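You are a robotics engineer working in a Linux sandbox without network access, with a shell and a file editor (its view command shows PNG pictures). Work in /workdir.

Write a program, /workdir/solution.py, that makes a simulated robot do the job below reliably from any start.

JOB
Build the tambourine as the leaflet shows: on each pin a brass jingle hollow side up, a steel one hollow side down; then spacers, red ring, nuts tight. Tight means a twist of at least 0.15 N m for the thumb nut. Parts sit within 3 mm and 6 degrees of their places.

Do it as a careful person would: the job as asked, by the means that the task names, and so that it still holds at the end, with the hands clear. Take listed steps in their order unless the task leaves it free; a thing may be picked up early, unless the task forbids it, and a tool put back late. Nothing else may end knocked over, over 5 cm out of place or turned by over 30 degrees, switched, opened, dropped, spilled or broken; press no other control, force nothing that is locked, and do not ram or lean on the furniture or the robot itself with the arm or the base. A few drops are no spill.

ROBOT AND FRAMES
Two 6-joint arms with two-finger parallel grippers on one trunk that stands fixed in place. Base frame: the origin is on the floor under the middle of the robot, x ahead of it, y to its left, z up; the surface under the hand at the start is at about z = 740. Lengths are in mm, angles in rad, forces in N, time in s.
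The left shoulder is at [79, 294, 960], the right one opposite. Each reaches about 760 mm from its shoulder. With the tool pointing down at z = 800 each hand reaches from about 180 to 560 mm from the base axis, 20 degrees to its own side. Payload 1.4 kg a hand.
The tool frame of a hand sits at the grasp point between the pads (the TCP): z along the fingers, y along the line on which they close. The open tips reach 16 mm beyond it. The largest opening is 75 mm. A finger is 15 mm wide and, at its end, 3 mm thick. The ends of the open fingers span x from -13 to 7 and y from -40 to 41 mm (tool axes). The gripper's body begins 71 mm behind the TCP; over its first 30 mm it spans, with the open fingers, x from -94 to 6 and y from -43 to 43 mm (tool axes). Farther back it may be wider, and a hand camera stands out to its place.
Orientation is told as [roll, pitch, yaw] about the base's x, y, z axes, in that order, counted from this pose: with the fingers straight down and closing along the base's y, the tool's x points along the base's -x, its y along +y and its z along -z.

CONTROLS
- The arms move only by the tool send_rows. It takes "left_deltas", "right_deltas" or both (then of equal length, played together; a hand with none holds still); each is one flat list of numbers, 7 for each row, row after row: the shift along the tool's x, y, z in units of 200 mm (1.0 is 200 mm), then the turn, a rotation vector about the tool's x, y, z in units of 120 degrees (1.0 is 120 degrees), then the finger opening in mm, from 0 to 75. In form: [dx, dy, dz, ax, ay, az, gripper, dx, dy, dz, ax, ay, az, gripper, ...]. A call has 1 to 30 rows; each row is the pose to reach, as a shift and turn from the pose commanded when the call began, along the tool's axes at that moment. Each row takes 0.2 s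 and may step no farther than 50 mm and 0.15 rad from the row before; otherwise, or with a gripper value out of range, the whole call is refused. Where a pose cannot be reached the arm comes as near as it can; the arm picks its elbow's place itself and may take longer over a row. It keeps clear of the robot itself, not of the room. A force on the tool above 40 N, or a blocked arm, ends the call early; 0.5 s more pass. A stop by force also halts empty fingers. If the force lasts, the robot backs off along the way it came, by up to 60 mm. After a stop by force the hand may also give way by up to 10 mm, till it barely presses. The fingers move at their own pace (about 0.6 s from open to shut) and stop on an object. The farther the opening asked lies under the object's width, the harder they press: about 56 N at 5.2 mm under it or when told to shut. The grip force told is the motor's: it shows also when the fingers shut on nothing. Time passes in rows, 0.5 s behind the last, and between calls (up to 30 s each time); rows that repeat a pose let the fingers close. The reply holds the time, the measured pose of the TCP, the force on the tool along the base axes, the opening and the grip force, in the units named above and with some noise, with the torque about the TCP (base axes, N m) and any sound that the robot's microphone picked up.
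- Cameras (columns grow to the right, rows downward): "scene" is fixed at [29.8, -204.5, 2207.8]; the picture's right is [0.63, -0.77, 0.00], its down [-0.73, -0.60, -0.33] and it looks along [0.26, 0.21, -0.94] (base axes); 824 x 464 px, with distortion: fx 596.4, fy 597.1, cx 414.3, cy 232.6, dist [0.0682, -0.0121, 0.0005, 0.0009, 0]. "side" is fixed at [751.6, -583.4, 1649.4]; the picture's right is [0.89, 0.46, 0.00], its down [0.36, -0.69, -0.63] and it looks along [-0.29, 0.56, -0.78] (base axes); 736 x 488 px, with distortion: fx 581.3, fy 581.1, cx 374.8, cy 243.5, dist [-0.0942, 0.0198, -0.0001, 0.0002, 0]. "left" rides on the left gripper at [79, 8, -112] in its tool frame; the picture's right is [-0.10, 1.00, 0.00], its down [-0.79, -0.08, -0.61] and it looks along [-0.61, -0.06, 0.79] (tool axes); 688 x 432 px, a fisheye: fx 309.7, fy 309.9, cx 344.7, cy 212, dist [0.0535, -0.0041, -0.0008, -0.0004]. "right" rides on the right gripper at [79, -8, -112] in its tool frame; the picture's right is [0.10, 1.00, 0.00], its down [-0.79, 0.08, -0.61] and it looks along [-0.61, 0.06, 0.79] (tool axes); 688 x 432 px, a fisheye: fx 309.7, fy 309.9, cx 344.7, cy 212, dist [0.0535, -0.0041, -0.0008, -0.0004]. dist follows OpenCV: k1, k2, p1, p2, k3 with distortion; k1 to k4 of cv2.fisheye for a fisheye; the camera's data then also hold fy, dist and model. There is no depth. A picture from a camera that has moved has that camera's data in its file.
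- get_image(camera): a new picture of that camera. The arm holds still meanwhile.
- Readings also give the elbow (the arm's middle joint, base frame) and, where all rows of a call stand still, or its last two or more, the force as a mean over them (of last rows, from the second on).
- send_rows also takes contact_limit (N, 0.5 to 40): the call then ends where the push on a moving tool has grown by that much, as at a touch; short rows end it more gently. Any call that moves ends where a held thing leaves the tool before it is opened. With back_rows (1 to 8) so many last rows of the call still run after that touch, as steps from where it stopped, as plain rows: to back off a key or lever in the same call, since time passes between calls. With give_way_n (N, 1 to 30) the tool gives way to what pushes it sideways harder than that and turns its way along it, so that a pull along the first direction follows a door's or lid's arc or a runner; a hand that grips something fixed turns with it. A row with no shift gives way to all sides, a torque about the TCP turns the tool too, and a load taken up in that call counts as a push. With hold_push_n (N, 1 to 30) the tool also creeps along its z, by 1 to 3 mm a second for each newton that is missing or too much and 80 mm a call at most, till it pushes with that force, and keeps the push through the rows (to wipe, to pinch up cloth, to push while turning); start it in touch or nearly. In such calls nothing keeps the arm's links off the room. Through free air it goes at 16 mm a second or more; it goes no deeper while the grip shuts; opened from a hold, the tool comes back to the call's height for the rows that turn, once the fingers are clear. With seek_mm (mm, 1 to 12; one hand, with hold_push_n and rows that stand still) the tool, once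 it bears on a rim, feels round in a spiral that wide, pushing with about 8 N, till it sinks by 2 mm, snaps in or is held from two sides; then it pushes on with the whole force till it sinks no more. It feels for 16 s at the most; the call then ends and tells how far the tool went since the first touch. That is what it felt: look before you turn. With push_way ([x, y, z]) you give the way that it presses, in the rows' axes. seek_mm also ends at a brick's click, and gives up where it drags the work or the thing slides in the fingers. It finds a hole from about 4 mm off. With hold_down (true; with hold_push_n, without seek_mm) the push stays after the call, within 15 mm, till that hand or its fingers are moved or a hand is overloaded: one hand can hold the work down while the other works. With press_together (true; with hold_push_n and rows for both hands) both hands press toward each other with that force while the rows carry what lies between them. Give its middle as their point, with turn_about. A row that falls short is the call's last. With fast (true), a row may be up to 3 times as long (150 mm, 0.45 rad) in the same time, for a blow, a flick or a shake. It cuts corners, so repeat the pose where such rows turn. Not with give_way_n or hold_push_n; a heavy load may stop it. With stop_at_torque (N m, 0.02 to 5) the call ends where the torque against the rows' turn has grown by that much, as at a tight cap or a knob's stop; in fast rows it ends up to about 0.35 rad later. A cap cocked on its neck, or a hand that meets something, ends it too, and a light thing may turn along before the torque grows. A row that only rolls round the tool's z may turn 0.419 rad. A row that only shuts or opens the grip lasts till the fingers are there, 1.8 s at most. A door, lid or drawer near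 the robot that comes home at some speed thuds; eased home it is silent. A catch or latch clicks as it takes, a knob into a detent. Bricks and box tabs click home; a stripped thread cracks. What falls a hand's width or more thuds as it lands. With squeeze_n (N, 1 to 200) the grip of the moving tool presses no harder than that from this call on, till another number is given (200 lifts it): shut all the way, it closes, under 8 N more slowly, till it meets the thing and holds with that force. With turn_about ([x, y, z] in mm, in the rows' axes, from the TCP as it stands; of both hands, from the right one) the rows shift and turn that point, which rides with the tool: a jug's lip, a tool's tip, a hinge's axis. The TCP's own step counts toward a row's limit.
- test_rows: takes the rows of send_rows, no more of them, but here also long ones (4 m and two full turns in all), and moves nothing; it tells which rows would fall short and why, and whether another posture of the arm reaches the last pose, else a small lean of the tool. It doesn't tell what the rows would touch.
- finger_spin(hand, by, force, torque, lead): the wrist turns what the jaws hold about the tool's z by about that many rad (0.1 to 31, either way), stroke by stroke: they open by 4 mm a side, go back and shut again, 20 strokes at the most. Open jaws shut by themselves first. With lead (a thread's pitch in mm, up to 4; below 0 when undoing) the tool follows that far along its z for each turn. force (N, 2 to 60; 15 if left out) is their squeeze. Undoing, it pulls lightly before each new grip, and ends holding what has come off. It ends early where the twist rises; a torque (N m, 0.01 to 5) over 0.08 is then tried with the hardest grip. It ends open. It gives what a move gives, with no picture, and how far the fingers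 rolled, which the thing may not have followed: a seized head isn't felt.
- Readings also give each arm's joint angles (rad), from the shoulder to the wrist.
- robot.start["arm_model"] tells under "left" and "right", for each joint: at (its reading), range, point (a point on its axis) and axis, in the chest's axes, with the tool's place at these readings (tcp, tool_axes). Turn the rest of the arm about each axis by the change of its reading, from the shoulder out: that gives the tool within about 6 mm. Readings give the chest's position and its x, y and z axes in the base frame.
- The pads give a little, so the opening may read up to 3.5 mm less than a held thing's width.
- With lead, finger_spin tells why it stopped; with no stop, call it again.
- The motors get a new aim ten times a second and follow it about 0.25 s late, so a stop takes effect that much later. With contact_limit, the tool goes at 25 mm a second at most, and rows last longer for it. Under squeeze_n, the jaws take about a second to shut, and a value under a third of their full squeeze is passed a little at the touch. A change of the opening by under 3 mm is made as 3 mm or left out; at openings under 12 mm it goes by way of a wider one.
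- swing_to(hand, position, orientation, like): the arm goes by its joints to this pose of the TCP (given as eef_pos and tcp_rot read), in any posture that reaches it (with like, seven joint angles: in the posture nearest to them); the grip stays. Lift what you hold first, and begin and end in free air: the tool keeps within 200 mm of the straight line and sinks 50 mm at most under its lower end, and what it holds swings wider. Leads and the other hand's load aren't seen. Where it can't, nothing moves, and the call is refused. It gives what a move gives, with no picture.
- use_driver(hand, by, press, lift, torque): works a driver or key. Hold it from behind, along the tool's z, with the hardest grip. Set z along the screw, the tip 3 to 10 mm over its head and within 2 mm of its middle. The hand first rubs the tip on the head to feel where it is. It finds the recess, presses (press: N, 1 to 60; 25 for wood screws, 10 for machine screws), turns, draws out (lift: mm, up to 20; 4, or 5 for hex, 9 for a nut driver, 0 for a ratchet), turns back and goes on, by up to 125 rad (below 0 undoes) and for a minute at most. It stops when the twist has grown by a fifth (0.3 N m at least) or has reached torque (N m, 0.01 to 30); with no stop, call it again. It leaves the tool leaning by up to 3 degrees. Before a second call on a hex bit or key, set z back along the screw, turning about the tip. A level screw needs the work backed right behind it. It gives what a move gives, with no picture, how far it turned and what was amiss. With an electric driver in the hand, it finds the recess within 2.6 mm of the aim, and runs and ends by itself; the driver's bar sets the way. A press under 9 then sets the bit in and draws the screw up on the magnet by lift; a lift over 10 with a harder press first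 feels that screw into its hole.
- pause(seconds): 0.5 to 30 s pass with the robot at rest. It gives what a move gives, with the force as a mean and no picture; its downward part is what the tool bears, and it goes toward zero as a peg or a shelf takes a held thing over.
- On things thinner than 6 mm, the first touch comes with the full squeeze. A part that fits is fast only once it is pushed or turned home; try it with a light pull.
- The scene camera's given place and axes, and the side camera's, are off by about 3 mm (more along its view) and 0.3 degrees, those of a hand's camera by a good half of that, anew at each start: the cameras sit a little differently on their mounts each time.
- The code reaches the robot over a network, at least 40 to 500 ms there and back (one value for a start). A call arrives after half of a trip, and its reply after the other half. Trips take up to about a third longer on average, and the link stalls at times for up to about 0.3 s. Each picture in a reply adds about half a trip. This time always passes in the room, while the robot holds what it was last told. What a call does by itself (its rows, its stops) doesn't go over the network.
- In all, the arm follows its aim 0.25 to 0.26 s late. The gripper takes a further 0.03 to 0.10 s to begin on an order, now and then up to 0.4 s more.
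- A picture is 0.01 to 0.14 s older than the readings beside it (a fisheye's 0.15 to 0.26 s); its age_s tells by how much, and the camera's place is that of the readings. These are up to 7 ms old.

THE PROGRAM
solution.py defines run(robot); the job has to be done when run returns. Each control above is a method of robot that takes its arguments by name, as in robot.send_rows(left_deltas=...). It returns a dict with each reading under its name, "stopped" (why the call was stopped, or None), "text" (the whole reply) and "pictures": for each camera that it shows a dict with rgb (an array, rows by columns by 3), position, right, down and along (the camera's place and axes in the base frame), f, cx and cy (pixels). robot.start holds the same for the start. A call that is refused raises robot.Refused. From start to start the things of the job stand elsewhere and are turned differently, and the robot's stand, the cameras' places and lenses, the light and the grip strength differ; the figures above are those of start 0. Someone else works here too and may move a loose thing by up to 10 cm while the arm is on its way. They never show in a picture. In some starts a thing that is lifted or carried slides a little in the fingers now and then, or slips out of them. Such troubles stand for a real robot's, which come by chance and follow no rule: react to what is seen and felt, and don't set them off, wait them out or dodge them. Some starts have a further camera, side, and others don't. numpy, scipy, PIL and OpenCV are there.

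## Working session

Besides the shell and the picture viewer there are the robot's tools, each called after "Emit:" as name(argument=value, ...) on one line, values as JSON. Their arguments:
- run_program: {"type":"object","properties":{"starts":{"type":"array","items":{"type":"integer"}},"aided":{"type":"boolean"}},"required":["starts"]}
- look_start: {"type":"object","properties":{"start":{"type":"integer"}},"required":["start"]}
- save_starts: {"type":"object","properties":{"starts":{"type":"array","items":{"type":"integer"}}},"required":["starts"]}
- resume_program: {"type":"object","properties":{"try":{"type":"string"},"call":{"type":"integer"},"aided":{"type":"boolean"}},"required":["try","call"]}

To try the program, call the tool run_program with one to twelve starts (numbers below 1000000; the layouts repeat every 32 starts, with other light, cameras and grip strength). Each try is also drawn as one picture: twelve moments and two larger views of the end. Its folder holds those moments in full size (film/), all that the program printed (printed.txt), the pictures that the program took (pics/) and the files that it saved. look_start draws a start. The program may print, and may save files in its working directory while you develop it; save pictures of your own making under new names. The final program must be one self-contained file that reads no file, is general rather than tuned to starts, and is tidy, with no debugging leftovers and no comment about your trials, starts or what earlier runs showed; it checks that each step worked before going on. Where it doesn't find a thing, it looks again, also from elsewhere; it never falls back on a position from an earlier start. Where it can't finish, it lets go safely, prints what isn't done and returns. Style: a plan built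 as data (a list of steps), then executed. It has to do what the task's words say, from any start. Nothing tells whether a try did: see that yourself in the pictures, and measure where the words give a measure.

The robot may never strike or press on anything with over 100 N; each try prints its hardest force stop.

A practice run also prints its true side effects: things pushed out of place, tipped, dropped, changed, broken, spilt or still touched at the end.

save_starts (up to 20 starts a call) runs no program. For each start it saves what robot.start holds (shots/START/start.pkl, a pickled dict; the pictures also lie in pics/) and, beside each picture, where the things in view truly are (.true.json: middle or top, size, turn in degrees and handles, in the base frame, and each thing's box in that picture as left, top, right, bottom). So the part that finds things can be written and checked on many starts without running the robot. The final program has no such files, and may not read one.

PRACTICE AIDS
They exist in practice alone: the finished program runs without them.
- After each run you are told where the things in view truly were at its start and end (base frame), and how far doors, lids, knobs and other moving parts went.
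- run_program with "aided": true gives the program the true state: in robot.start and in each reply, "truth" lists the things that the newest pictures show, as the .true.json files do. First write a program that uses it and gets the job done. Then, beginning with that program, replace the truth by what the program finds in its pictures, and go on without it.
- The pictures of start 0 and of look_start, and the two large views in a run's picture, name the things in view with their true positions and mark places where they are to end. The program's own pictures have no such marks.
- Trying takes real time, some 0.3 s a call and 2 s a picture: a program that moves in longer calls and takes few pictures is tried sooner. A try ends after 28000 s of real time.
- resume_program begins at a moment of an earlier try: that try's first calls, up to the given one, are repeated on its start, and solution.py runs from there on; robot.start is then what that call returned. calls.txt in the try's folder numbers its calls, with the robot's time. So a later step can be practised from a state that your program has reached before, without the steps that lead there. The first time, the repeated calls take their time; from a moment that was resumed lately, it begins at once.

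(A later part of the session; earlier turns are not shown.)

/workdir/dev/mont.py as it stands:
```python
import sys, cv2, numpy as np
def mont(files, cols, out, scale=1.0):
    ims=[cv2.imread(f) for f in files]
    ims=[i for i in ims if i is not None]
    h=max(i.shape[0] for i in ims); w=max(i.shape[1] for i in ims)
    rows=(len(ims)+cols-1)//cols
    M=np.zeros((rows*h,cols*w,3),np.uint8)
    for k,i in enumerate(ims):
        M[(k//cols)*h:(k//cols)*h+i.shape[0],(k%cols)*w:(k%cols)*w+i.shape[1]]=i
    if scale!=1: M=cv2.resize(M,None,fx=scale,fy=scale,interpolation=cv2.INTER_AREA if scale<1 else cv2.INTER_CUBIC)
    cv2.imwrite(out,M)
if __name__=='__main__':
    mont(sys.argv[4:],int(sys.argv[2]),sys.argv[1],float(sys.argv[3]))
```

```bash
cd /workdir; python3 - <<'E'
import json,glob,pickle
for s in range(32):
    T={}
    for f in glob.glob(f'shots/{s}/pics/*.true.json'):
        for t in json.load(open(f))['things']:
            T[(t['name'],tuple(t['centre']))]=t
    d=pickle.load(open(f'shots/{s}/start.pkl','rb'))
    print(s,list(d['pictures']),d['left_eef_pos'],d['right_eef_pos'],d['chest position'], d['pictures']['scene']['position'], d['pictures']['scene']['rgb'].shape, d['pictures']['left']['rgb'].shape,d['pictures']['left']['f'])
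    for n in sorted(set(k[0] for k in T)):
        L=[t for k,t in T.items() if k[0]==n]
        if 'jingle' in n:
            import numpy as np
            c=np.array([t['centre'] for t in L]); print('   ',n,len(L),c.min(0),c.max(0),L[0]['size'],L[0]['yaw'],set(t['tilt'] for t in L))
        else:
            print('   ',n,[(t['centre'],t['yaw']) for t in L],L[0]['size'])
E
```

```text
0 ['scene', 'right', 'left', 'side'] [339.9, 200.1, 956.7] [268.2, -452.9, 982.3] [0.1, -0.0, 960.1] [  29.8 -204.5 2207.8] (464, 824, 3) (432, 688, 3) 309.7
    brass jingle 6 [ 337. -259.  761.] [ 419. -101.  761.] [46.0, 44.0, 6.0] -88.0 {0}
    pin ring [([399.0, 110.0, 763.0], -120.0)] [198.0, 195.0, 47.0]
    spacer [([245.0, 353.0, 748.0], -161.0), ([564.0, 167.0, 748.0], -102.0)] [16.0, 16.0, 16.0]
    steel jingle 6 [ 493. -255.  761.] [575. -97. 761.] [46.0, 44.0, 6.0] -88.0 {0}
    top ring [([689.0, 389.0, 745.0], -73.0)] [196.0, 198.0, 10.0]
1 ['scene', 'right', 'left', 'side'] [296.7, 399.4, 955.9] [345.2, -259.7, 957.1] [0.0, 0.1, 960.1] [ 258.5  181.6 1844.3] (464, 824, 3) (432, 688, 3) 309.7
    brass jingle 6 [ 414. -356.  761.] [ 501. -196.  761.] [46.0, 44.0, 6.0] -93.0 {0}
    pin ring [([561.0, -21.0, 763.0], -10.0)] [198.0, 195.0, 47.0]
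    spacer [([284.0, -81.0, 748.0], 76.0), ([417.0, 76.0, 748.0], 139.0)] [16.0, 16.0, 16.0]
    steel jingle 6 [ 569. -365.  761.] [ 656. -205.  761.] [46.0, 44.0, 6.0] -93.0 {0}
    top ring [([519.0, 276.0, 745.0], 81.0)] [196.0, 198.0, 10.0]
2 ['scene', 'right', 'left', 'side'] [326.7, 222.0, 957.2] [280.0, -438.8, 986.5] [-0.1, -0.0, 959.9] [ 247.6  241.1 1868. ] (464, 824, 3) (432, 688, 3) 309.7
    brass jingle 6 [ 335. -234.  761.] [445. -65. 761.] [46.0, 44.0, 6.0] -102.0 {0}
    pin ring [([494.0, 112.0, 763.0], -9.0)] [198.0, 195.0, 47.0]
    spacer [([640.0, 123.0, 748.0], 95.0), ([302.0, 196.0, 748.0], -15.0)] [16.0, 16.0, 16.0]
    steel jingle 6 [ 488. -267.  761.] [597. -98. 761.] [46.0, 44.0, 6.0] -102.0 {0}
    top ring [([581.0, 373.0, 745.0], -96.0)] [196.0, 198.0, 10.0]
3 ['scene', 'right', 'left', 'side'] [311.4, 125.1, 957.1] [258.2, -470.1, 991.8] [0.1, 0.1, 960.0] [ 210.7   43.4 1889.2] (464, 824, 3) (432, 688, 3) 309.7
    brass jingle 6 [ 392. -307.  761.] [ 475. -148.  761.] [46.0, 44.0, 6.0] -92.0 {0}
    pin ring [([638.0, 25.0, 763.0], -167.0)] [198.0, 195.0, 47.0]
    spacer [([480.0, 162.0, 748.0], -149.0), ([483.0, -57.0, 748.0], -69.0)] [16.0, 16.0, 16.0]
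    steel jingle 6 [ 548. -311.  761.] [ 631. -153.  761.] [46.0, 44.0, 6.0] -92.0 {0}
    top ring [([557.0, 334.0, 745.0], -94.0)] [196.0, 198.0, 10.0]
4 ['scene', 'right', 'left', 'side'] [322.2, 86.0, 959.4] [299.8, -547.5, 958.7] [-0.1, 0.1, 960.0] [ 175.  -139.4 1895.1] (464, 824, 3) (432, 688, 3) 309.7
    brass jingle 6 [ 337. -331.  761.] [ 420. -173.  761.] [46.0, 44.0, 6.0] -92.0 {0}
    pin ring [([522.0, 24.0, 763.0], -92.0)] [198.0, 195.0, 47.0]
    spacer [([364.0, 61.0, 748.0], -10.0), ([348.0, -51.0, 748.0], 53.0)] [16.0, 16.0, 16.0]
    steel jingle 6 [ 493. -336.  761.] [ 576. -178.  761.] [46.0, 44.0, 6.0] -92.0 {0}
    top ring [([572.0, 277.0, 745.0], -81.0)] [196.0, 198.0, 10.0]
5 ['scene', 'right', 'left', 'side'] [304.6, 384.7, 980.4] [352.6, -345.9, 957.4] [-0.0, 0.0, 960.0] [ 136.8  135.3 1829. ] (464, 824, 3) (432, 688, 3) 309.7
    brass jingle 6 [ 386. -405.  761.] [ 501. -234.  761.] [46.0, 44.0, 6.0] -76.0 {0}
    pin ring [([586.0, -29.0, 763.0], -89.0)] [198.0, 195.0, 47.0]
    spacer [([431.0, 304.0, 748.0], -47.0), ([270.0, 252.0, 748.0], 117.0)] [16.0, 16.0, 16.0]
    steel jingle 6 [ 537. -366.  761.] [ 652. -195.  761.] [46.0, 44.0, 6.0] -76.0 {0}
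    top ring [([578.0, 245.0, 745.0], -95.0)] [196.0, 198.0, 10.0]
6 ['scene', 'right', 'left', 'side'] [346.6, 187.7, 957.6] [267.8, -458.4, 955.1] [0.1, -0.0, 960.0] [1.7290e+02 1.8000e+00 1.9663e+03] (464, 824, 3) (432, 688, 3) 309.7
    brass jingle 6 [ 338. -217.  761.] [425. -57. 761.] [46.0, 44.0, 6.0] -93.0 {0}
    pin ring [([512.0, 142.0, 763.0], -95.0)] [198.0, 195.0, 47.0]
    spacer [([728.0, 64.0, 748.0], -96.0), ([375.0, 238.0, 748.0], 31.0)] [16.0, 16.0, 16.0]
    steel jingle 6 [ 494. -226.  761.] [581. -66. 761.] [46.0, 44.0, 6.0] -93.0 {0}
    top ring [([576.0, 472.0, 745.0], 19.0)] [196.0, 198.0, 10.0]
7 ['scene', 'right', 'left', 'side'] [260.9, 77.9, 1010.8] [298.6, -548.9, 962.3] [-0.1, 0.1, 960.0] [ 192.7  135.9 1976.2] (464, 824, 3) (432, 688, 3) 309.7
    brass jingle 6 [ 400. -334.  761.] [ 498. -169.  761.] [46.0, 44.0, 6.0] -82.0 {0}
    pin ring [([514.0, 117.0, 763.0], 152.0)] [198.0, 195.0, 47.0]
    spacer [([612.0, -49.0, 748.0], 174.0), ([438.0, 450.0, 748.0], 155.0)] [16.0, 16.0, 16.0]
    steel jingle 6 [ 555. -313.  761.] [ 653. -148.  761.] [46.0, 44.0, 6.0] -82.0 {0}
    top ring [([669.0, 435.0, 745.0], 101.0)] [196.0, 198.0, 10.0]
8 ['scene', 'right', 'left', 'side'] [291.3, 413.1, 956.2] [328.3, -217.9, 957.5] [0.0, 0.1, 959.9] [ 737.1   94.2 1851.8] (464, 824, 3) (432, 688, 3) 309.7
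    brass jingle 6 [ 425. -373.  761.] [ 541. -202.  761.] [46.0, 44.0, 6.0] -75.0 {0}
    pin ring [([431.0, 73.0, 763.0], 94.0)] [198.0, 195.0, 47.0]
    spacer [([476.0, 409.0, 748.0], 72.0), ([394.0, 515.0, 748.0], -122.0)] [16.0, 16.0, 16.0]
    steel jingle 6 [ 575. -332.  761.] [ 692. -161.  761.] [46.0, 44.0, 6.0] -75.0 {0}
    top ring [([616.0, 331.0, 745.0], -174.0)] [196.0, 198.0, 10.0]
9 ['scene', 'right', 'left', 'side'] [286.6, 418.9, 984.1] [319.5, -231.3, 957.1] [0.1, 0.0, 960.1] [  58.7  271.6 1850.9] (464, 824, 3) (432, 688, 3) 309.7
    brass jingle 6 [ 352. -302.  761.] [ 435. -144.  761.] [46.0, 44.0, 6.0] -92.0 {0}
    pin ring [([501.0, 57.0, 763.0], 70.0)] [198.0, 195.0, 47.0]
    spacer [([603.0, 275.0, 748.0], -51.0), ([332.0, 138.0, 748.0], 15.0)] [16.0, 16.0, 16.0]
    steel jingle 6 [ 508. -308.  761.] [ 591. -149.  761.] [46.0, 44.0, 6.0] -92.0 {0}
    top ring [([530.0, 453.0, 745.0], 58.0)] [196.0, 198.0, 10.0]
10 ['scene', 'right', 'left', 'side'] [352.6, 179.1, 957.6] [300.1, -143.1, 978.8] [0.0, 0.2, 960.0] [ 141.9  436.9 1879.8] (464, 824, 3) (432, 688, 3) 309.7
    brass jingle 6 [ 346. -197.  761.] [454. -28. 761.] [46.0, 44.0, 6.0] -102.0 {0}
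    pin ring [([548.0, 149.0, 763.0], -94.0)] [198.0, 195.0, 47.0]
    spacer [([474.0, 498.0, 748.0], 12.0), ([497.0, 325.0, 748.0], -171.0)] [16.0, 16.0, 16.0]
    steel jingle 6 [ 498. -228.  761.] [607. -60. 761.] [46.0, 44.0, 6.0] -102.0 {0}
    top ring [([676.0, 505.0, 745.0], -156.0)] [196.0, 198.0, 10.0]
11 ['scene', 'right', 'left', 'side'] [269.8, 42.9, 958.6] [286.0, -564.2, 958.0] [-0.0, -0.0, 960.0] [  90.2 -109.5 1890. ] (464, 824, 3) (432, 688, 3) 309.7
    brass jingle 6 [ 367. -356.  761.] [ 481. -185.  761.] [46.0, 44.0, 6.0] -104.0 {0}
    pin ring [([551.0, 22.0, 763.0], 156.0)] [198.0, 195.0, 47.0]
    spacer [([357.0, 145.0, 748.0], -49.0), ([297.0, 155.0, 748.0], -118.0)] [16.0, 16.0, 16.0]
    steel jingle 6 [ 518. -394.  761.] [ 632. -224.  761.] [46.0, 44.0, 6.0] -104.0 {0}
    top ring [([589.0, 294.0, 745.0], 88.0)] [196.0, 198.0, 10.0]
12 ['scene', 'right', 'left', 'side'] [272.5, 8.8, 959.4] [351.3, -370.1, 957.3] [-0.0, -0.2, 959.9] [ 194.   137.8 1908.6] (464, 824, 3) (432, 688, 3) 309.7
    brass jingle 6 [ 377. -413.  761.] [ 493. -242.  761.] [46.0, 44.0, 6.0] -75.0 {0}
    pin ring [([474.0, -20.0, 763.0], 173.0)] [198.0, 195.0, 47.0]
    spacer [([402.0, 144.0, 748.0], 122.0), ([610.0, -68.0, 748.0], 36.0)] [16.0, 16.0, 16.0]
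    steel jingle 6 [ 527. -372.  761.] [ 644. -201.  761.] [46.0, 44.0, 6.0] -75.0 {0}
    top ring [([638.0, 369.0, 745.0], 7.0)] [196.0, 198.0, 10.0]
13 ['scene', 'right', 'left', 'side'] [220.9, 503.7, 995.3] [293.2, -414.8, 954.2] [-0.1, 0.0, 959.9] [  74.   394.9 2335.2] (464, 824, 3) (432, 688, 3) 309.7
    brass jingle 6 [ 347. -188.  761.] [430. -30. 761.] [46.0, 44.0, 6.0] -92.0 {0}
    pin ring [([528.0, 131.0, 763.0], -171.0)] [198.0, 195.0, 47.0]
    spacer [([475.0, 316.0, 748.0], 19.0), ([523.0, 399.0, 748.0], 144.0)] [16.0, 16.0, 16.0]
    steel jingle 6 [ 503. -193.  761.] [585. -34. 761.] [46.0, 44.0, 6.0] -92.0 {0}
    top ring [([649.0, 597.0, 745.0], 164.0)] [196.0, 198.0, 10.0]
14 ['scene', 'right', 'left', 'side'] [328.1, 221.5, 1001.1] [273.6, -445.0, 953.5] [0.0, 0.0, 960.0] [  46.2  -31.8 1853.3] (464, 824, 3) (432, 688, 3) 309.7
    brass jingle 6 [ 371. -240.  761.] [472. -74. 761.] [46.0, 44.0, 6.0] -99.0 {0}
    pin ring [([515.0, 80.0, 763.0], -91.0)] [198.0, 195.0, 47.0]
    spacer [([640.0, 209.0, 748.0], 25.0), ([499.0, 218.0, 748.0], -28.0)] [16.0, 16.0, 16.0]
    steel jingle 6 [ 525. -264.  761.] [626. -98. 761.] [46.0, 44.0, 6.0] -99.0 {0}
    top ring [([639.0, 376.0, 745.0], 159.0)] [196.0, 198.0, 10.0]
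15 ['scene', 'right', 'left', 'side'] [315.3, 111.0, 956.3] [363.1, -213.2, 956.0] [-0.1, 0.1, 960.0] [ 826.4 -412.3 1618.7] (464, 824, 3) (432, 688, 3) 309.7
    brass jingle 6 [ 338. -343.  761.] [ 417. -186.  761.] [46.0, 44.0, 6.0] -90.0 {0}
    pin ring [([498.0, 22.0, 763.0], -104.0)] [198.0, 195.0, 47.0]
    spacer [([626.0, 169.0, 748.0], 129.0), ([608.0, 350.0, 748.0], 138.0)] [16.0, 16.0, 16.0]
    steel jingle 6 [ 494. -341.  761.] [ 573. -185.  761.] [46.0, 44.0, 6.0] -90.0 {0}
    top ring [([480.0, 291.0, 745.0], -90.0)] [196.0, 198.0, 10.0]
16 ['scene', 'right', 'left', 'side'] [368.8, 244.6, 956.7] [273.5, -440.6, 954.7] [0.2, -0.1, 960.0] [ 341.   315.8 1888.6] (464, 824, 3) (432, 688, 3) 309.7
    brass jingle 6 [ 401. -230.  761.] [479. -74. 761.] [46.0, 44.0, 6.0] -90.0 {0}
    pin ring [([640.0, 138.0, 763.0], -73.0)] [198.0, 195.0, 47.0]
    spacer [([297.0, 271.0, 748.0], -51.0), ([451.0, 179.0, 748.0], 175.0)] [16.0, 16.0, 16.0]
    steel jingle 6 [ 557. -229.  761.] [635. -73. 761.] [46.0, 44.0, 6.0] -90.0 {0}
    top ring [([648.0, 389.0, 745.0], -89.0)] [196.0, 198.0, 10.0]
17 ['scene', 'right', 'left', 'side'] [261.6, 79.5, 980.8] [286.1, -170.8, 1023.0] [-0.0, -0.0, 960.0] [ 620.6   55.  2242.1] (464, 824, 3) (432, 688, 3) 309.7
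    brass jingle 6 [ 372. -278.  761.] [ 478. -110.  761.] [46.0, 44.0, 6.0] -101.0 {0}
    pin ring [([516.0, 136.0, 763.0], 167.0)] [198.0, 195.0, 47.0]
    spacer [([571.0, -23.0, 748.0], 26.0), ([352.0, 90.0, 748.0], 101.0)] [16.0, 16.0, 16.0]
    steel jingle 6 [ 525. -308.  761.] [ 632. -140.  761.] [46.0, 44.0, 6.0] -101.0 {0}
    top ring [([606.0, 399.0, 745.0], -9.0)] [196.0, 198.0, 10.0]
18 ['scene', 'right', 'left', 'side'] [300.4, 139.6, 957.7] [338.3, -200.6, 957.1] [0.0, 0.0, 960.0] [ 374.2  434.4 1794.2] (464, 824, 3) (432, 688, 3) 309.7
    brass jingle 6 [ 405. -284.  761.] [ 487. -126.  761.] [46.0, 44.0, 6.0] -92.0 {0}
    pin ring [([593.0, 92.0, 763.0], 85.0)] [198.0, 195.0, 47.0]
    spacer [([410.0, 536.0, 748.0], -136.0), ([578.0, 562.0, 748.0], -65.0)] [16.0, 16.0, 16.0]
    steel jingle 6 [ 561. -288.  761.] [ 643. -130.  761.] [46.0, 44.0, 6.0] -92.0 {0}
    top ring [([635.0, 337.0, 745.0], -105.0)] [196.0, 198.0, 10.0]
19 ['scene', 'right', 'left', 'side'] [304.8, 137.0, 978.9] [266.0, -455.3, 1010.0] [-0.1, 0.0, 960.0] [ 184.7  227.5 1918.6] (464, 824, 3) (432, 688, 3) 309.7
    brass jingle 6 [ 425. -251.  761.] [508. -93. 761.] [46.0, 44.0, 6.0] -88.0 {0}
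    pin ring [([503.0, 117.0, 763.0], 4.0)] [198.0, 195.0, 47.0]
    spacer [([661.0, 22.0, 748.0], -147.0), ([343.0, 207.0, 748.0], -63.0)] [16.0, 16.0, 16.0]
    steel jingle 6 [ 581. -247.  761.] [664. -88. 761.] [46.0, 44.0, 6.0] -88.0 {0}
    top ring [([706.0, 409.0, 745.0], 74.0)] [196.0, 198.0, 10.0]
20 ['scene', 'right', 'left', 'side'] [309.1, 119.7, 958.1] [268.3, -455.6, 1005.5] [-0.1, -0.1, 960.1] [ 239.4  124.3 1971.7] (464, 824, 3) (432, 688, 3) 309.7
    brass jingle 6 [ 291. -232.  761.] [371. -75. 761.] [46.0, 44.0, 6.0] -91.0 {0}
    pin ring [([520.0, 101.0, 763.0], 155.0)] [198.0, 195.0, 47.0]
    spacer [([690.0, 167.0, 748.0], 11.0), ([619.0, 600.0, 748.0], -113.0)] [16.0, 16.0, 16.0]
    steel jingle 6 [ 447. -234.  761.] [527. -77. 761.] [46.0, 44.0, 6.0] -91.0 {0}
    top ring [([563.0, 361.0, 745.0], -91.0)] [196.0, 198.0, 10.0]
21 ['scene', 'right', 'left', 'side'] [298.3, 405.6, 1001.5] [324.7, -223.3, 1006.1] [-0.0, 0.1, 960.1] [ 574.8  -58.4 1938.2] (464, 824, 3) (432, 688, 3) 309.7
    brass jingle 6 [ 405. -404.  761.] [ 518. -234.  761.] [46.0, 44.0, 6.0] -76.0 {0}
    pin ring [([591.0, -17.0, 763.0], -92.0)] [198.0, 195.0, 47.0]
    spacer [([604.0, 112.0, 748.0], 116.0), ([415.0, 111.0, 748.0], 69.0)] [16.0, 16.0, 16.0]
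    steel jingle 6 [ 556. -367.  761.] [ 669. -197.  761.] [46.0, 44.0, 6.0] -76.0 {0}
    top ring [([695.0, 356.0, 745.0], -5.0)] [196.0, 198.0, 10.0]
22 ['scene', 'right', 'left', 'side'] [289.9, 415.6, 953.5] [337.2, -263.5, 957.3] [-0.1, 0.1, 960.0] [ 562.2  -25.7 1848.1] (464, 824, 3) (432, 688, 3) 309.7
    brass jingle 6 [ 412. -396.  761.] [ 492. -239.  761.] [46.0, 44.0, 6.0] -91.0 {0}
    pin ring [([656.0, -38.0, 763.0], 89.0)] [198.0, 195.0, 47.0]
    spacer [([504.0, 48.0, 748.0], 29.0), ([528.0, 356.0, 748.0], -62.0)] [16.0, 16.0, 16.0]
    steel jingle 6 [ 568. -398.  761.] [ 648. -241.  761.] [46.0, 44.0, 6.0] -91.0 {0}
    top ring [([556.0, 186.0, 745.0], -95.0)] [196.0, 198.0, 10.0]
23 ['scene', 'right', 'left', 'side'] [263.5, 77.4, 1012.3] [311.0, -242.7, 957.1] [-0.0, 0.1, 960.0] [ 219.5  232.8 1805.8] (464, 824, 3) (432, 688, 3) 309.7
    brass jingle 6 [ 394. -364.  761.] [ 472. -208.  761.] [46.0, 44.0, 6.0] -90.0 {0}
    pin ring [([442.0, -28.0, 763.0], 103.0)] [198.0, 195.0, 47.0]
    spacer [([421.0, 191.0, 748.0], 90.0), ([466.0, 151.0, 748.0], -151.0)] [16.0, 16.0, 16.0]
    steel jingle 6 [ 550. -364.  761.] [ 628. -208.  761.] [46.0, 44.0, 6.0] -90.0 {0}
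    top ring [([617.0, 248.0, 745.0], -91.0)] [196.0, 198.0, 10.0]
24 ['scene', 'right', 'left', 'side'] [303.3, 132.6, 957.8] [303.5, -135.5, 957.5] [-0.1, -0.0, 960.1] [ 630.1 -152.5 2158.3] (464, 824, 3) (432, 688, 3) 309.7
    brass jingle 6 [ 338. -301.  761.] [ 444. -133.  761.] [46.0, 44.0, 6.0] -101.0 {0}
    pin ring [([517.0, 71.0, 763.0], 173.0)] [198.0, 195.0, 47.0]
    spacer [([362.0, 243.0, 748.0], 98.0), ([440.0, 252.0, 748.0], 4.0)] [16.0, 16.0, 16.0]
    steel jingle 6 [ 491. -331.  761.] [ 597. -163.  761.] [46.0, 44.0, 6.0] -101.0 {0}
    top ring [([580.0, 295.0, 745.0], -90.0)] [196.0, 198.0, 10.0]
25 ['scene', 'right', 'left', 'side'] [312.0, 112.7, 957.0] [287.3, -167.9, 1019.5] [0.2, -0.0, 960.0] [ 202.5  229.9 1898.7] (464, 824, 3) (432, 688, 3) 309.7
    brass jingle 6 [ 375. -306.  761.] [ 508. -132.  761.] [46.0, 44.0, 6.0] -67.0 {0}
    pin ring [([551.0, 92.0, 763.0], -85.0)] [198.0, 195.0, 47.0]
    spacer [([580.0, 227.0, 748.0], 109.0), ([408.0, 193.0, 748.0], -155.0)] [16.0, 16.0, 16.0]
    steel jingle 6 [ 518. -245.  761.] [651. -71. 761.] [46.0, 44.0, 6.0] -67.0 {0}
    top ring [([725.0, 426.0, 745.0], 83.0)] [196.0, 198.0, 10.0]
26 ['scene', 'right', 'left', 'side'] [303.9, 135.9, 996.2] [265.1, -459.2, 1017.5] [0.0, 0.0, 960.0] [ -65.2  218.6 2216.9] (464, 824, 3) (432, 688, 3) 309.7
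    brass jingle 6 [ 398. -188.  761.] [488. -26. 761.] [46.0, 44.0, 6.0] -95.0 {0}
    pin ring [([555.0, 143.0, 763.0], -87.0)] [198.0, 195.0, 47.0]
    spacer [([404.0, 472.0, 748.0], 127.0), ([714.0, 203.0, 748.0], -44.0)] [16.0, 16.0, 16.0]
    steel jingle 6 [ 553. -201.  761.] [644. -39. 761.] [46.0, 44.0, 6.0] -95.0 {0}
    top ring [([637.0, 404.0, 745.0], 77.0)] [196.0, 198.0, 10.0]
27 ['scene', 'right', 'left', 'side'] [304.6, 135.7, 1003.8] [273.9, -450.3, 953.7] [0.1, 0.0, 960.0] [  84.7  319.7 2195.8] (464, 824, 3) (432, 688, 3) 309.7
    brass jingle 6 [ 423. -235.  761.] [510. -75. 761.] [46.0, 44.0, 6.0] -87.0 {0}
    pin ring [([496.0, 115.0, 763.0], -78.0)] [198.0, 195.0, 47.0]
    spacer [([647.0, 131.0, 748.0], 5.0), ([340.0, 54.0, 748.0], -177.0)] [16.0, 16.0, 16.0]
    steel jingle 6 [ 579. -226.  761.] [666. -66. 761.] [46.0, 44.0, 6.0] -87.0 {0}
    top ring [([578.0, 356.0, 745.0], -91.0)] [196.0, 198.0, 10.0]
28 ['scene', 'right', 'left', 'side'] [353.2, 173.1, 957.6] [263.2, -461.3, 1015.1] [0.1, 0.1, 960.0] [ 161.6  317.1 2242.5] (464, 824, 3) (432, 688, 3) 309.7
    brass jingle 6 [ 423. -268.  761.] [548. -95. 761.] [46.0, 44.0, 6.0] -70.0 {0}
    pin ring [([450.0, 118.0, 763.0], -90.0)] [198.0, 195.0, 47.0]
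    spacer [([659.0, 220.0, 748.0], -109.0), ([607.0, 131.0, 748.0], -130.0)] [16.0, 16.0, 16.0]
    steel jingle 6 [ 569. -215.  761.] [695. -42. 761.] [46.0, 44.0, 6.0] -70.0 {0}
    top ring [([605.0, 392.0, 745.0], 2.0)] [196.0, 198.0, 10.0]
29 ['scene', 'right', 'left', 'side'] [210.5, 513.7, 989.9] [297.1, -400.7, 953.3] [0.1, 0.0, 959.9] [ 375.   253.1 1970.4] (464, 824, 3) (432, 688, 3) 309.7
    brass jingle 6 [ 316. -146.  761.] [430.  24. 761.] [46.0, 44.0, 6.0] -104.0 {0}
    pin ring [([565.0, 192.0, 763.0], 94.0)] [198.0, 195.0, 47.0]
    spacer [([485.0, 616.0, 748.0], -124.0), ([461.0, 576.0, 748.0], -96.0)] [16.0, 16.0, 16.0]
    steel jingle 6 [ 467. -185.  761.] [581. -14. 761.] [46.0, 44.0, 6.0] -104.0 {0}
    top ring [([629.0, 458.0, 745.0], -101.0)] [196.0, 198.0, 10.0]
30 ['scene', 'right', 'left', 'side'] [270.0, 38.1, 958.5] [346.6, -291.5, 957.5] [-0.1, 0.0, 960.0] [ 230.7  211.  1857.2] (464, 824, 3) (432, 688, 3) 309.7
    brass jingle 6 [ 404. -351.  761.] [ 501. -187.  761.] [46.0, 44.0, 6.0] -83.0 {0}
    pin ring [([574.0, 43.0, 763.0], -93.0)] [198.0, 195.0, 47.0]
    spacer [([609.0, 201.0, 748.0], -134.0), ([513.0, 564.0, 748.0], -12.0)] [16.0, 16.0, 16.0]
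    steel jingle 6 [ 559. -332.  761.] [ 656. -167.  761.] [46.0, 44.0, 6.0] -83.0 {0}
    top ring [([579.0, 430.0, 745.0], -92.0)] [196.0, 198.0, 10.0]
31 ['scene', 'right', 'left', 'side'] [261.6, 81.5, 1007.4] [352.3, -177.0, 957.5] [0.0, -0.0, 960.2] [ 668.  207. 1832.] (464, 824, 3) (432, 688, 3) 309.7
    brass jingle 6 [ 323. -297.  761.] [ 453. -123.  761.] [46.0, 44.0, 6.0] -112.0 {0}
    pin ring [([579.0, 53.0, 763.0], -79.0)] [198.0, 195.0, 47.0]
    spacer [([331.0, 431.0, 748.0], -176.0), ([396.0, 91.0, 748.0], -28.0)] [16.0, 16.0, 16.0]
    steel jingle 6 [ 468. -355.  761.] [ 598. -181.  761.] [46.0, 44.0, 6.0] -112.0 {0}
    top ring [([543.0, 301.0, 745.0], -92.0)] [196.0, 198.0, 10.0]
```

```bash
cd /workdir; cat > dev/base.py <<'E'
import numpy as np, cv2, pickle, json
from scipy.spatial.transform import Rotation as Rot
R0=np.diag([-1.,1.,-1.])
def rpy2R(r): return Rot.from_euler('xyz',r).as_matrix()@R0
def R2rpy(R): return Rot.from_matrix(R@R0).as_euler('xyz')
class Arm:
    def __init__(s,robot,side,log):
        s.robot=robot; s.side=side; s.log=log; s.take(robot.start); s.cp=s.p.copy(); s.cR=s.R.copy(); s.g=75.
    def take(s,r):
        s.r=r; s.p=np.array(r[s.side+'_eef_pos'],float); s.R=rpy2R(r[s.side+'_tcp_rot']); s.F=np.array(r[s.side+'_force']); s.op=r[s.side+'_opening']
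    def rows(s,poses,**kw):
        d=[]
        for p,R,g in poses:
            d+=list(s.cR.T@(p-s.cp)/200)+list(Rot.from_matrix(s.cR.T@R).as_rotvec()/np.radians(120))+[g]
        r=s.robot.send_rows(**{s.side+'_deltas':[float(x) for x in d]},**kw)
        s.cp,s.cR,s.g=poses[-1][0].copy(),poses[-1][1].copy(),poses[-1][2]
        s.take(r); s.log(r,dict(side=s.side,cp=s.cp.copy(),cR=s.cR.copy(),kw=kw))
        return r
    def go(s,p,rpy=None,g=None,step=40,hold=0,**kw):
        p=np.array(p,float); R=s.cR if rpy is None else rpy2R(rpy); g=s.g if g is None else g
        rv=Rot.from_matrix(s.cR.T@R).as_rotvec()
        n=int(max(1,np.ceil(np.linalg.norm(p-s.cp)/step),np.ceil(np.linalg.norm(rv)/0.14)))
        P=[(s.cp+(p-s.cp)*k/n,s.cR@Rot.from_rotvec(rv*k/n).as_matrix(),g) for k in range(1,n+1)]+[(p,R,g)]*hold
        while P:
            r=s.rows(P[:30],**kw); P=P[30:]
        print(s.side,'cmd',np.round(p,1),np.round(R2rpy(R),3),'got',s.p,np.round(R2rpy(s.R),3),'F',s.F,'op',s.op,r['stopped'],list(r['pictures']),r['clock'])
        return r
class Log:
    def __init__(s): s.L=[]
    def __call__(s,r,extra=None):
        d={k:v for k,v in r.items()}; d['extra']=extra; s.L.append(d)
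    def save(s): pickle.dump(s.L,open('log.pkl','wb'))
E
cat > dev/e1.py <<'E'
def run(robot):
    log=Log(); L=Arm(robot,'left',log); Rr=Arm(robot,'right',log)
    def pic(c):
        r=robot.get_image(camera=c); log(r,dict(pic=c)); return r
    r=L.go([400,110,900],[0,0,0],hold=2); print(r['text']); print(r.keys())
    r=pic('left'); print(r['text'])
    L.go([400,110,830],hold=2); pic('left')
    L.go([350,110,815],hold=2); pic('left')
    L.go([350,110,815],g=0,hold=4); pic('left')
    L.go([350,110,815],g=45,hold=4); pic('left')
    L.go([330,110,810],[0,-0.5,0],g=75,hold=2); pic('left')
    L.go([330,110,850],[0,0,0],g=75,hold=2)
    L.go([245,353,850],hold=2); pic('left')
    L.go([245,353,780],hold=2); pic('left')
    L.go([245,353,850],hold=2)
    L.go([600,389,850],hold=2); pic('left')
    L.go([600,389,790],hold=2); pic('left')
    L.go([400,400,950],hold=2)
    Rr.go([400,-180,900],[0,0,0],hold=2); pic('right')
    Rr.go([340,-180,800],hold=2); pic('right')
    Rr.go([495,-180,800],hold=2); pic('right')
    Rr.go([400,-180,830],hold=2)
    Rr.go([300,-180,800],[0,-0.6,0],hold=2); pic('right')
    Rr.go([300,-300,950],[0,0,0],hold=2); pic('scene')
    log.save()
E
cat dev/base.py dev/e1.py > solution.py
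```

```text
(no output)
```

Emit:
run_program(starts=[0], aided=true)

```text
start 0: the program ran to its end; ended at 36 s after 34 calls; force stops 0; side effects: none; picture: runs/003_start0/film.png
truly, at the start (base frame, mm): pin ring middle [399.0, 110.0, 763.0], turned -120.0 degrees; top ring middle [689.0, 389.0, 745.0], turned -73.0 degrees; brass jingle middle [337.0, -103.0, 761.0], turned -88.0 degrees; steel jingle middle [493.0, -99.0, 761.0], turned -88.0 degrees; brass jingle middle [339.0, -181.0, 761.0], turned -88.0 degrees; steel jingle middle [495.0, -177.0, 761.0], turned -88.0 degrees; brass jingle middle [341.0, -259.0, 761.0], turned -88.0 degrees; steel jingle middle [497.0, -255.0, 761.0], turned -88.0 degrees; brass jingle middle [415.0, -101.0, 761.0], turned -88.0 degrees; steel jingle middle [571.0, -97.0, 761.0], turned -88.0 degrees; brass jingle middle [417.0, -179.0, 761.0], turned -88.0 degrees; steel jingle middle [573.0, -175.0, 761.0], turned -88.0 degrees; brass jingle middle [419.0, -257.0, 761.0], turned -88.0 degrees; steel jingle middle [575.0, -253.0, 761.0], turned -88.0 degrees; spacer middle [245.0, 353.0, 748.0], turned -161.0 degrees; spacer middle [564.0, 167.0, 748.0], turned -102.0 degrees
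truly, at the end (base frame, mm): pin ring middle [399.0, 110.0, 763.0], turned -120.0 degrees; top ring middle [689.0, 389.0, 745.0], turned -73.0 degrees; brass jingle middle [337.0, -103.0, 761.0], turned -88.0 degrees; steel jingle middle [493.0, -99.0, 761.0], turned -88.0 degrees; brass jingle middle [339.0, -181.0, 761.0], turned -88.0 degrees; steel jingle middle [495.0, -177.0, 761.0], turned -88.0 degrees; brass jingle middle [341.0, -259.0, 761.0], turned -88.0 degrees; steel jingle middle [497.0, -255.0, 761.0], turned -88.0 degrees; brass jingle middle [415.0, -101.0, 761.0], turned -88.0 degrees; steel jingle middle [571.0, -97.0, 761.0], turned -88.0 degrees; brass jingle middle [417.0, -179.0, 761.0], turned -88.0 degrees; steel jingle middle [573.0, -175.0, 761.0], turned -88.0 degrees; brass jingle middle [419.0, -257.0, 761.0], turned -88.0 degrees; steel jingle middle [575.0, -253.0, 761.0], turned -88.0 degrees; spacer middle [245.0, 353.0, 748.0], turned -161.0 degrees; spacer middle [564.0, 167.0, 748.0], turned -102.0 degrees
, 'right_force', 'right_mean force', 'right_torque', 'right_opening', 'right_grip_force', 'right_joint angles', 'right_elbow', "left joints allow a turn about the tool's z of", 'chest position', 'chest axes', 'truth', 'pictures'])
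taken
left cmd [400. 110. 830.] [0. 0. 0.] got [400.1 110.8 835.1] [-0.005 -0.002 -0.006] F [-0.5  0.1  0.3] op 75.2 None [] 3.3
left cmd [350. 110. 815.] [0. 0. 0.] got [349.1 113.1 809.3] [ 0.009  0.022 -0.005] F [ 1.8 -0.9 -0.2] op 75.2 None [] 4.8
left cmd [350. 110. 815.] [0. 0. 0.] got [349.1 113.1 809.3] [ 0.007  0.022 -0.004] F [ 1.8 -1.5 -0.6] op 0.0 None [] 6.9
left cmd [350. 110. 815.] [0. 0. 0.] got [349.  113.  809.4] [ 0.007  0.022 -0.004] F [ 1.7 -0.3 -0.2] op 44.8 None [] 8.9
left cmd [330. 110. 810.] [ 0.  -0.5  0. ] got [328.8 111.4 805.9] [ 0.009 -0.471 -0.014] F [ 1.2 -1.1 -1.1] op 74.8 None [] 10.8
left cmd [330. 110. 850.] [0. 0. 0.] got [329.8 110.4 852.2] [ 0.007 -0.016  0.009] F [-2.  1.  0.] op 74.8 None [] 12.7
left cmd [245. 353. 850.] [0. 0. 0.] got [245.5 352.8 848.7] [0.012 0.017 0.012] F [ 2.1 -0.2 -0.3] op 74.8 None [] 15.1
left cmd [245. 353. 780.] [0. 0. 0.] got [244.9 353.3 781.5] [0.014 0.004 0.007] F [-0.2 -0.1  0.8] op 74.8 None [] 16.6
left cmd [245. 353. 850.] [0. 0. 0.] got [243.3 353.6 847. ] [0.014 0.009 0.005] F [ 0.2 -0.5 -0.5] op 74.8 None [] 18.1
left cmd [600. 389. 850.] [0. 0. 0.] got [533.9 390.5 849.7] [ 0.018 -0.025 -0.003] F [ 1.4 -0.1  0. ] op 74.8 None [] 20.3
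left cmd [600. 389. 790.] [0. 0. 0.] got [529.1 388.4 796.7] [ 0.014 -0.012 -0.005] F [-2.9 -0.6  1.3] op 74.8 None [] 21.8
left cmd [400. 400. 950.] [0. 0. 0.] got [333.1 393.8 945.4] [ 0.016 -0.012  0.003] F [ 1.9 -0.4  0.3] op 74.8 None [] 24.3
right cmd [ 400. -180.  900.] [0. 0. 0.] got [ 397.2 -181.5  901.4] [0.002 0.005 0.009] F [-2.7 -0.4  0.1] op 75.2 None [] 26.9
right cmd [ 340. -180.  800.] [0. 0. 0.] got [ 337.8 -181.9  794.9] [-0.004  0.024  0.007] F [ 2.5  0.5 -0.9] op 75.2 None [] 28.5
right cmd [ 495. -180.  800.] [0. 0. 0.] got [ 494.  -177.   805.4] [ 0.009 -0.021 -0.009] F [-3.3 -0.3  0.5] op 75.2 None [] 30.4
right cmd [ 400. -180.  830.] [0. 0. 0.] got [ 397.3 -179.4  826.5] [-0.002  0.016  0.009] F [1.7 0.6 0.8] op 75.2 None [] 32.1
right cmd [ 300. -180.  800.] [ 0.  -0.6  0. ] got [ 305.3 -180.6  800.6] [-0.011 -0.476  0.019] F [ 2.6 -0.6  0. ] op 75.2 None [] 33.7
right cmd [ 300. -300.  950.] [0. 0. 0.] got [ 323.9 -298.9  955.2] [-0.008  0.073 -0.011] F [-2.5  0.1 -1.5] op 75.2 None [] 35.8
```

```bash
cd /workdir; ls -R runs/003_start0 | head -80; cat runs/003_start0/printed.txt | head -50; cat runs/003_start0/calls.txt | head -20
```

```text
runs/003_start0:
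calls.txt
film
film.png
log.pkl
pics
printed.txt
solution.py

runs/003_start0/film:
00_0s.png
01_7s.png
02_7s.png
03_13s.png
04_18s.png
05_24s.png
06_24s.png
07_30s.png
08_36s.png
09_36s.png
10_36s.png
11_36s.png

runs/003_start0/pics:
000_left.json
000_left.png
000_right.json
000_right.png
000_scene.json
000_scene.png
000_side.json
000_side.png
002_left.json
002_left.png
004_left.json
004_left.png
006_left.json
006_left.png
009_left.json
009_left.png
011_left.json
011_left.png
013_left.json
013_left.png
017_left.json
017_left.png
019_left.json
019_left.png
023_left.json
023_left.png
025_left.json
025_left.png
029_right.json
029_right.png
031_right.json
031_right.png
034_right.json
034_right.png
037_right.json
037_right.png
040_scene.json
040_scene.png
left cmd [400. 110. 900.] [0. 0. 0.] got [395.9 113.1 901.6] [-0.002  0.005 -0.007] F [-2.9  1.5 -0.6] op 75.2 None [] 1.8
clock: 1.8
left_eef_pos: [395.9, 113.1, 901.6]
left_tcp_rot: [-0.002, 0.005, -0.007]
left_force: [-2.9, 1.5, -0.6]
left_mean force: [-2.68, 1.33, -0.51]
left_torque: [-0.02, 0.0, 0.01]
left_opening: 75.2
left_grip_force: 0.0
left_joint angles: [0.457, 0.625, 0.0, 1.314, 1.206, 1.567, 0.45]
left_elbow: [217.2, 223.0, 1173.9]
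right_eef_pos: [268.2, -453.0, 982.3]
right_tcp_rot: [-0.009, 0.008, -0.011]
right_force: [-1.0, 0.3, -0.5]
right_mean force: [0.03, 0.25, -0.33]
right_torque: [-0.03, -0.01, 0.03]
right_opening: 75.2
right_grip_force: 0.1
right_joint angles: [-0.539, 0.089, 0.0, 1.724, 1.33, 1.583, -0.529]
right_elbow: [97.1, -322.0, 1223.0]
left joints allow a turn about the tool's z of: [2.618, -1.571]
chest position: [0.1, -0.0, 960.1]
chest axes: [[1.0, 0.0, 0.0], [0.0, 1.0, 0.0], [0.0, 0.0, 1.0]]
dict_keys(['stopped', 'text', 'clock', 'left_eef_pos', 'left_tcp_rot', 'left_force', 'left_mean force', 'left_torque', 'left_opening', 'left_grip_force', 'left_joint angles', 'left_elbow', 'right_eef_pos', 'right_tcp_rot', 'right_force', 'right_mean force', 'right_torque', 'right_opening', 'right_grip_force', 'right_joint angles', 'right_elbow', "left joints allow a turn about the tool's z of", 'chest position', 'chest axes', 'truth', 'pictures'])
taken
left cmd [400. 110. 830.] [0. 0. 0.] got [400.1 110.8 835.1] [-0.005 -0.002 -0.006] F [-0.5  0.1  0.3] op 75.2 None [] 3.3
left cmd [350. 110. 815.] [0. 0. 0.] got [349.1 113.1 809.3] [ 0.009  0.022 -0.005] F [ 1.8 -0.9 -0.2] op 75.2 None [] 4.8
left cmd [350. 110. 815.] [0. 0. 0.] got [349.1 113.1 809.3] [ 0.007  0.022 -0.004] F [ 1.8 -1.5 -0.6] op 0.0 None [] 6.9
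left cmd [350. 110. 815.] [0. 0. 0.] got [349.  113.  809.4] [ 0.007  0.022 -0.004] F [ 1.7 -0.3 -0.2] op 44.8 None [] 8.9
left cmd [330. 110. 810.] [ 0.  -0.5  0. ] got [328.8 111.4 805.9] [ 0.009 -0.471 -0.014] F [ 1.2 -1.1 -1.1] op 74.8 None [] 10.8
left cmd [330. 110. 850.] [0. 0. 0.] got [329.8 110.4 852.2] [ 0.007 -0.016  0.009] F [-2.  1.  0.] op 74.8 None [] 12.7
left cmd [245. 353. 850.] [0. 0. 0.] got [245.5 352.8 848.7] [0.012 0.017 0.012] F [ 2.1 -0.2 -0.3] op 74.8 None [] 15.1
left cmd [245. 353. 780.] [0. 0. 0.] got [244.9 353.3 781.5] [0.014 0.004 0.007] F [-0.2 -0.1  0.8] op 74.8 None [] 16.6
left cmd [245. 353. 850.] [0. 0. 0.] got [243.3 353.6 847. ] [0.014 0.009 0.005] F [ 0.2 -0.5 -0.5] op 74.8 None [] 18.1
left cmd [600. 389. 850.] [0. 0. 0.] got [533.9 390.5 849.7] [ 0.018 -0.025 -0.003] F [ 1.4 -0.1  0. ] op 74.8 None [] 20.3
left cmd [600. 389. 790.] [0. 0. 0.] got [529.1 388.4 796.7] [ 0.014 -0.012 -0.005] F [-2.9 -0.6  1.3] op 74.8 None [] 21.8
left cmd [400. 400. 950.] [0. 0. 0.] got [333.1 393.8 945.4] [ 0.016 -0.012  0.003] F [ 1.9 -0.4  0.3] op 74.8 None [] 24.3
right cmd [ 400. -180.  900.] [0. 0. 0.] got [ 397.2 -181.5  901.4] [0.002 0.005 0.009] F [-2.7 -0.4  0.1] op 75.2 None [] 26.9
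right cmd [ 340. -180.  800.] [0. 0. 0.] got [ 337.8 -181.9  794.9] [-0.004  0.024  0.007] F [ 2.5  0.5 -0.9] op 75.2 None [] 28.5
right cmd [ 495. -180.  800.] [0. 0. 0.] got [ 494.  -177.   805.4] [ 0.009 -0.021 -0.009] F [-3.3 -0.3  0.5] op 75.2 None [] 30.4
right cmd [ 400. -180.  830.] [0. 0. 0.] got [ 397.3 -179.4  826.5] [-0.002  0.016  0.009] F [1.7 0.6 0.8] op 75.2 None [] 32.1
right cmd [ 300. -180.  800.] [ 0.  -0.6  0. ] got [ 305.3 -180.6  800.6] [-0.011 -0.476  0.019] F [ 2.6 -0.6  0. ] op 75.2 None [] 33.7
right cmd [ 300. -300.  950.] [0. 0. 0.] got [ 323.9 -298.9  955.2] [-0.008  0.073 -0.011] F [-2.5  0.1 -1.5] op 75.2 None [] 35.8
1 1.8 s send_rows
2 1.9 s get_image
3 3.3 s send_rows
4 3.4 s get_image
5 4.8 s send_rows
6 4.8 s get_image
7 6.9 s send_rows
8 6.9 s get_image
9 8.9 s send_rows
10 9.0 s get_image
11 10.8 s send_rows
12 10.9 s get_image
13 12.7 s send_rows
14 15.1 s send_rows
15 15.2 s get_image
16 16.6 s send_rows
17 16.7 s get_image
18 18.1 s send_rows
19 20.3 s send_rows
20 20.4 s get_image
```

View /workdir/runs/003_start0/film.png

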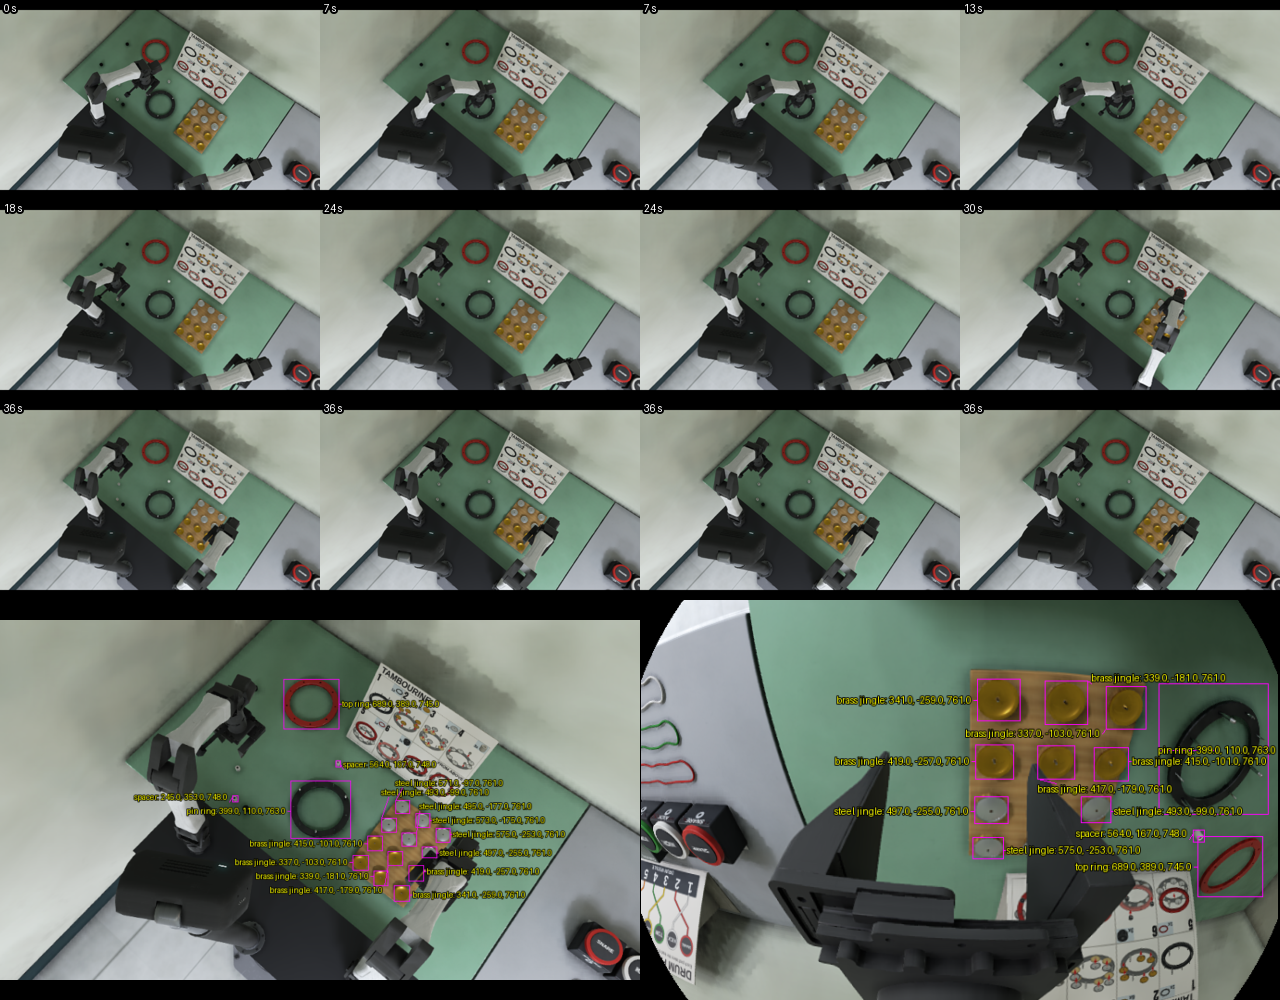

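```bash
cd /workdir; P=runs/003_start0/pics; python3 dev/mont.py dev/m1.png 2 1.3 $P/{002,004,006,009,011,013}_left.png;  python3 dev/mont.py dev/m2.png 2 1.3 $P/{019,025}_left.png $P/{029,031,034,037}_right.png
```

```text
(no output)
```

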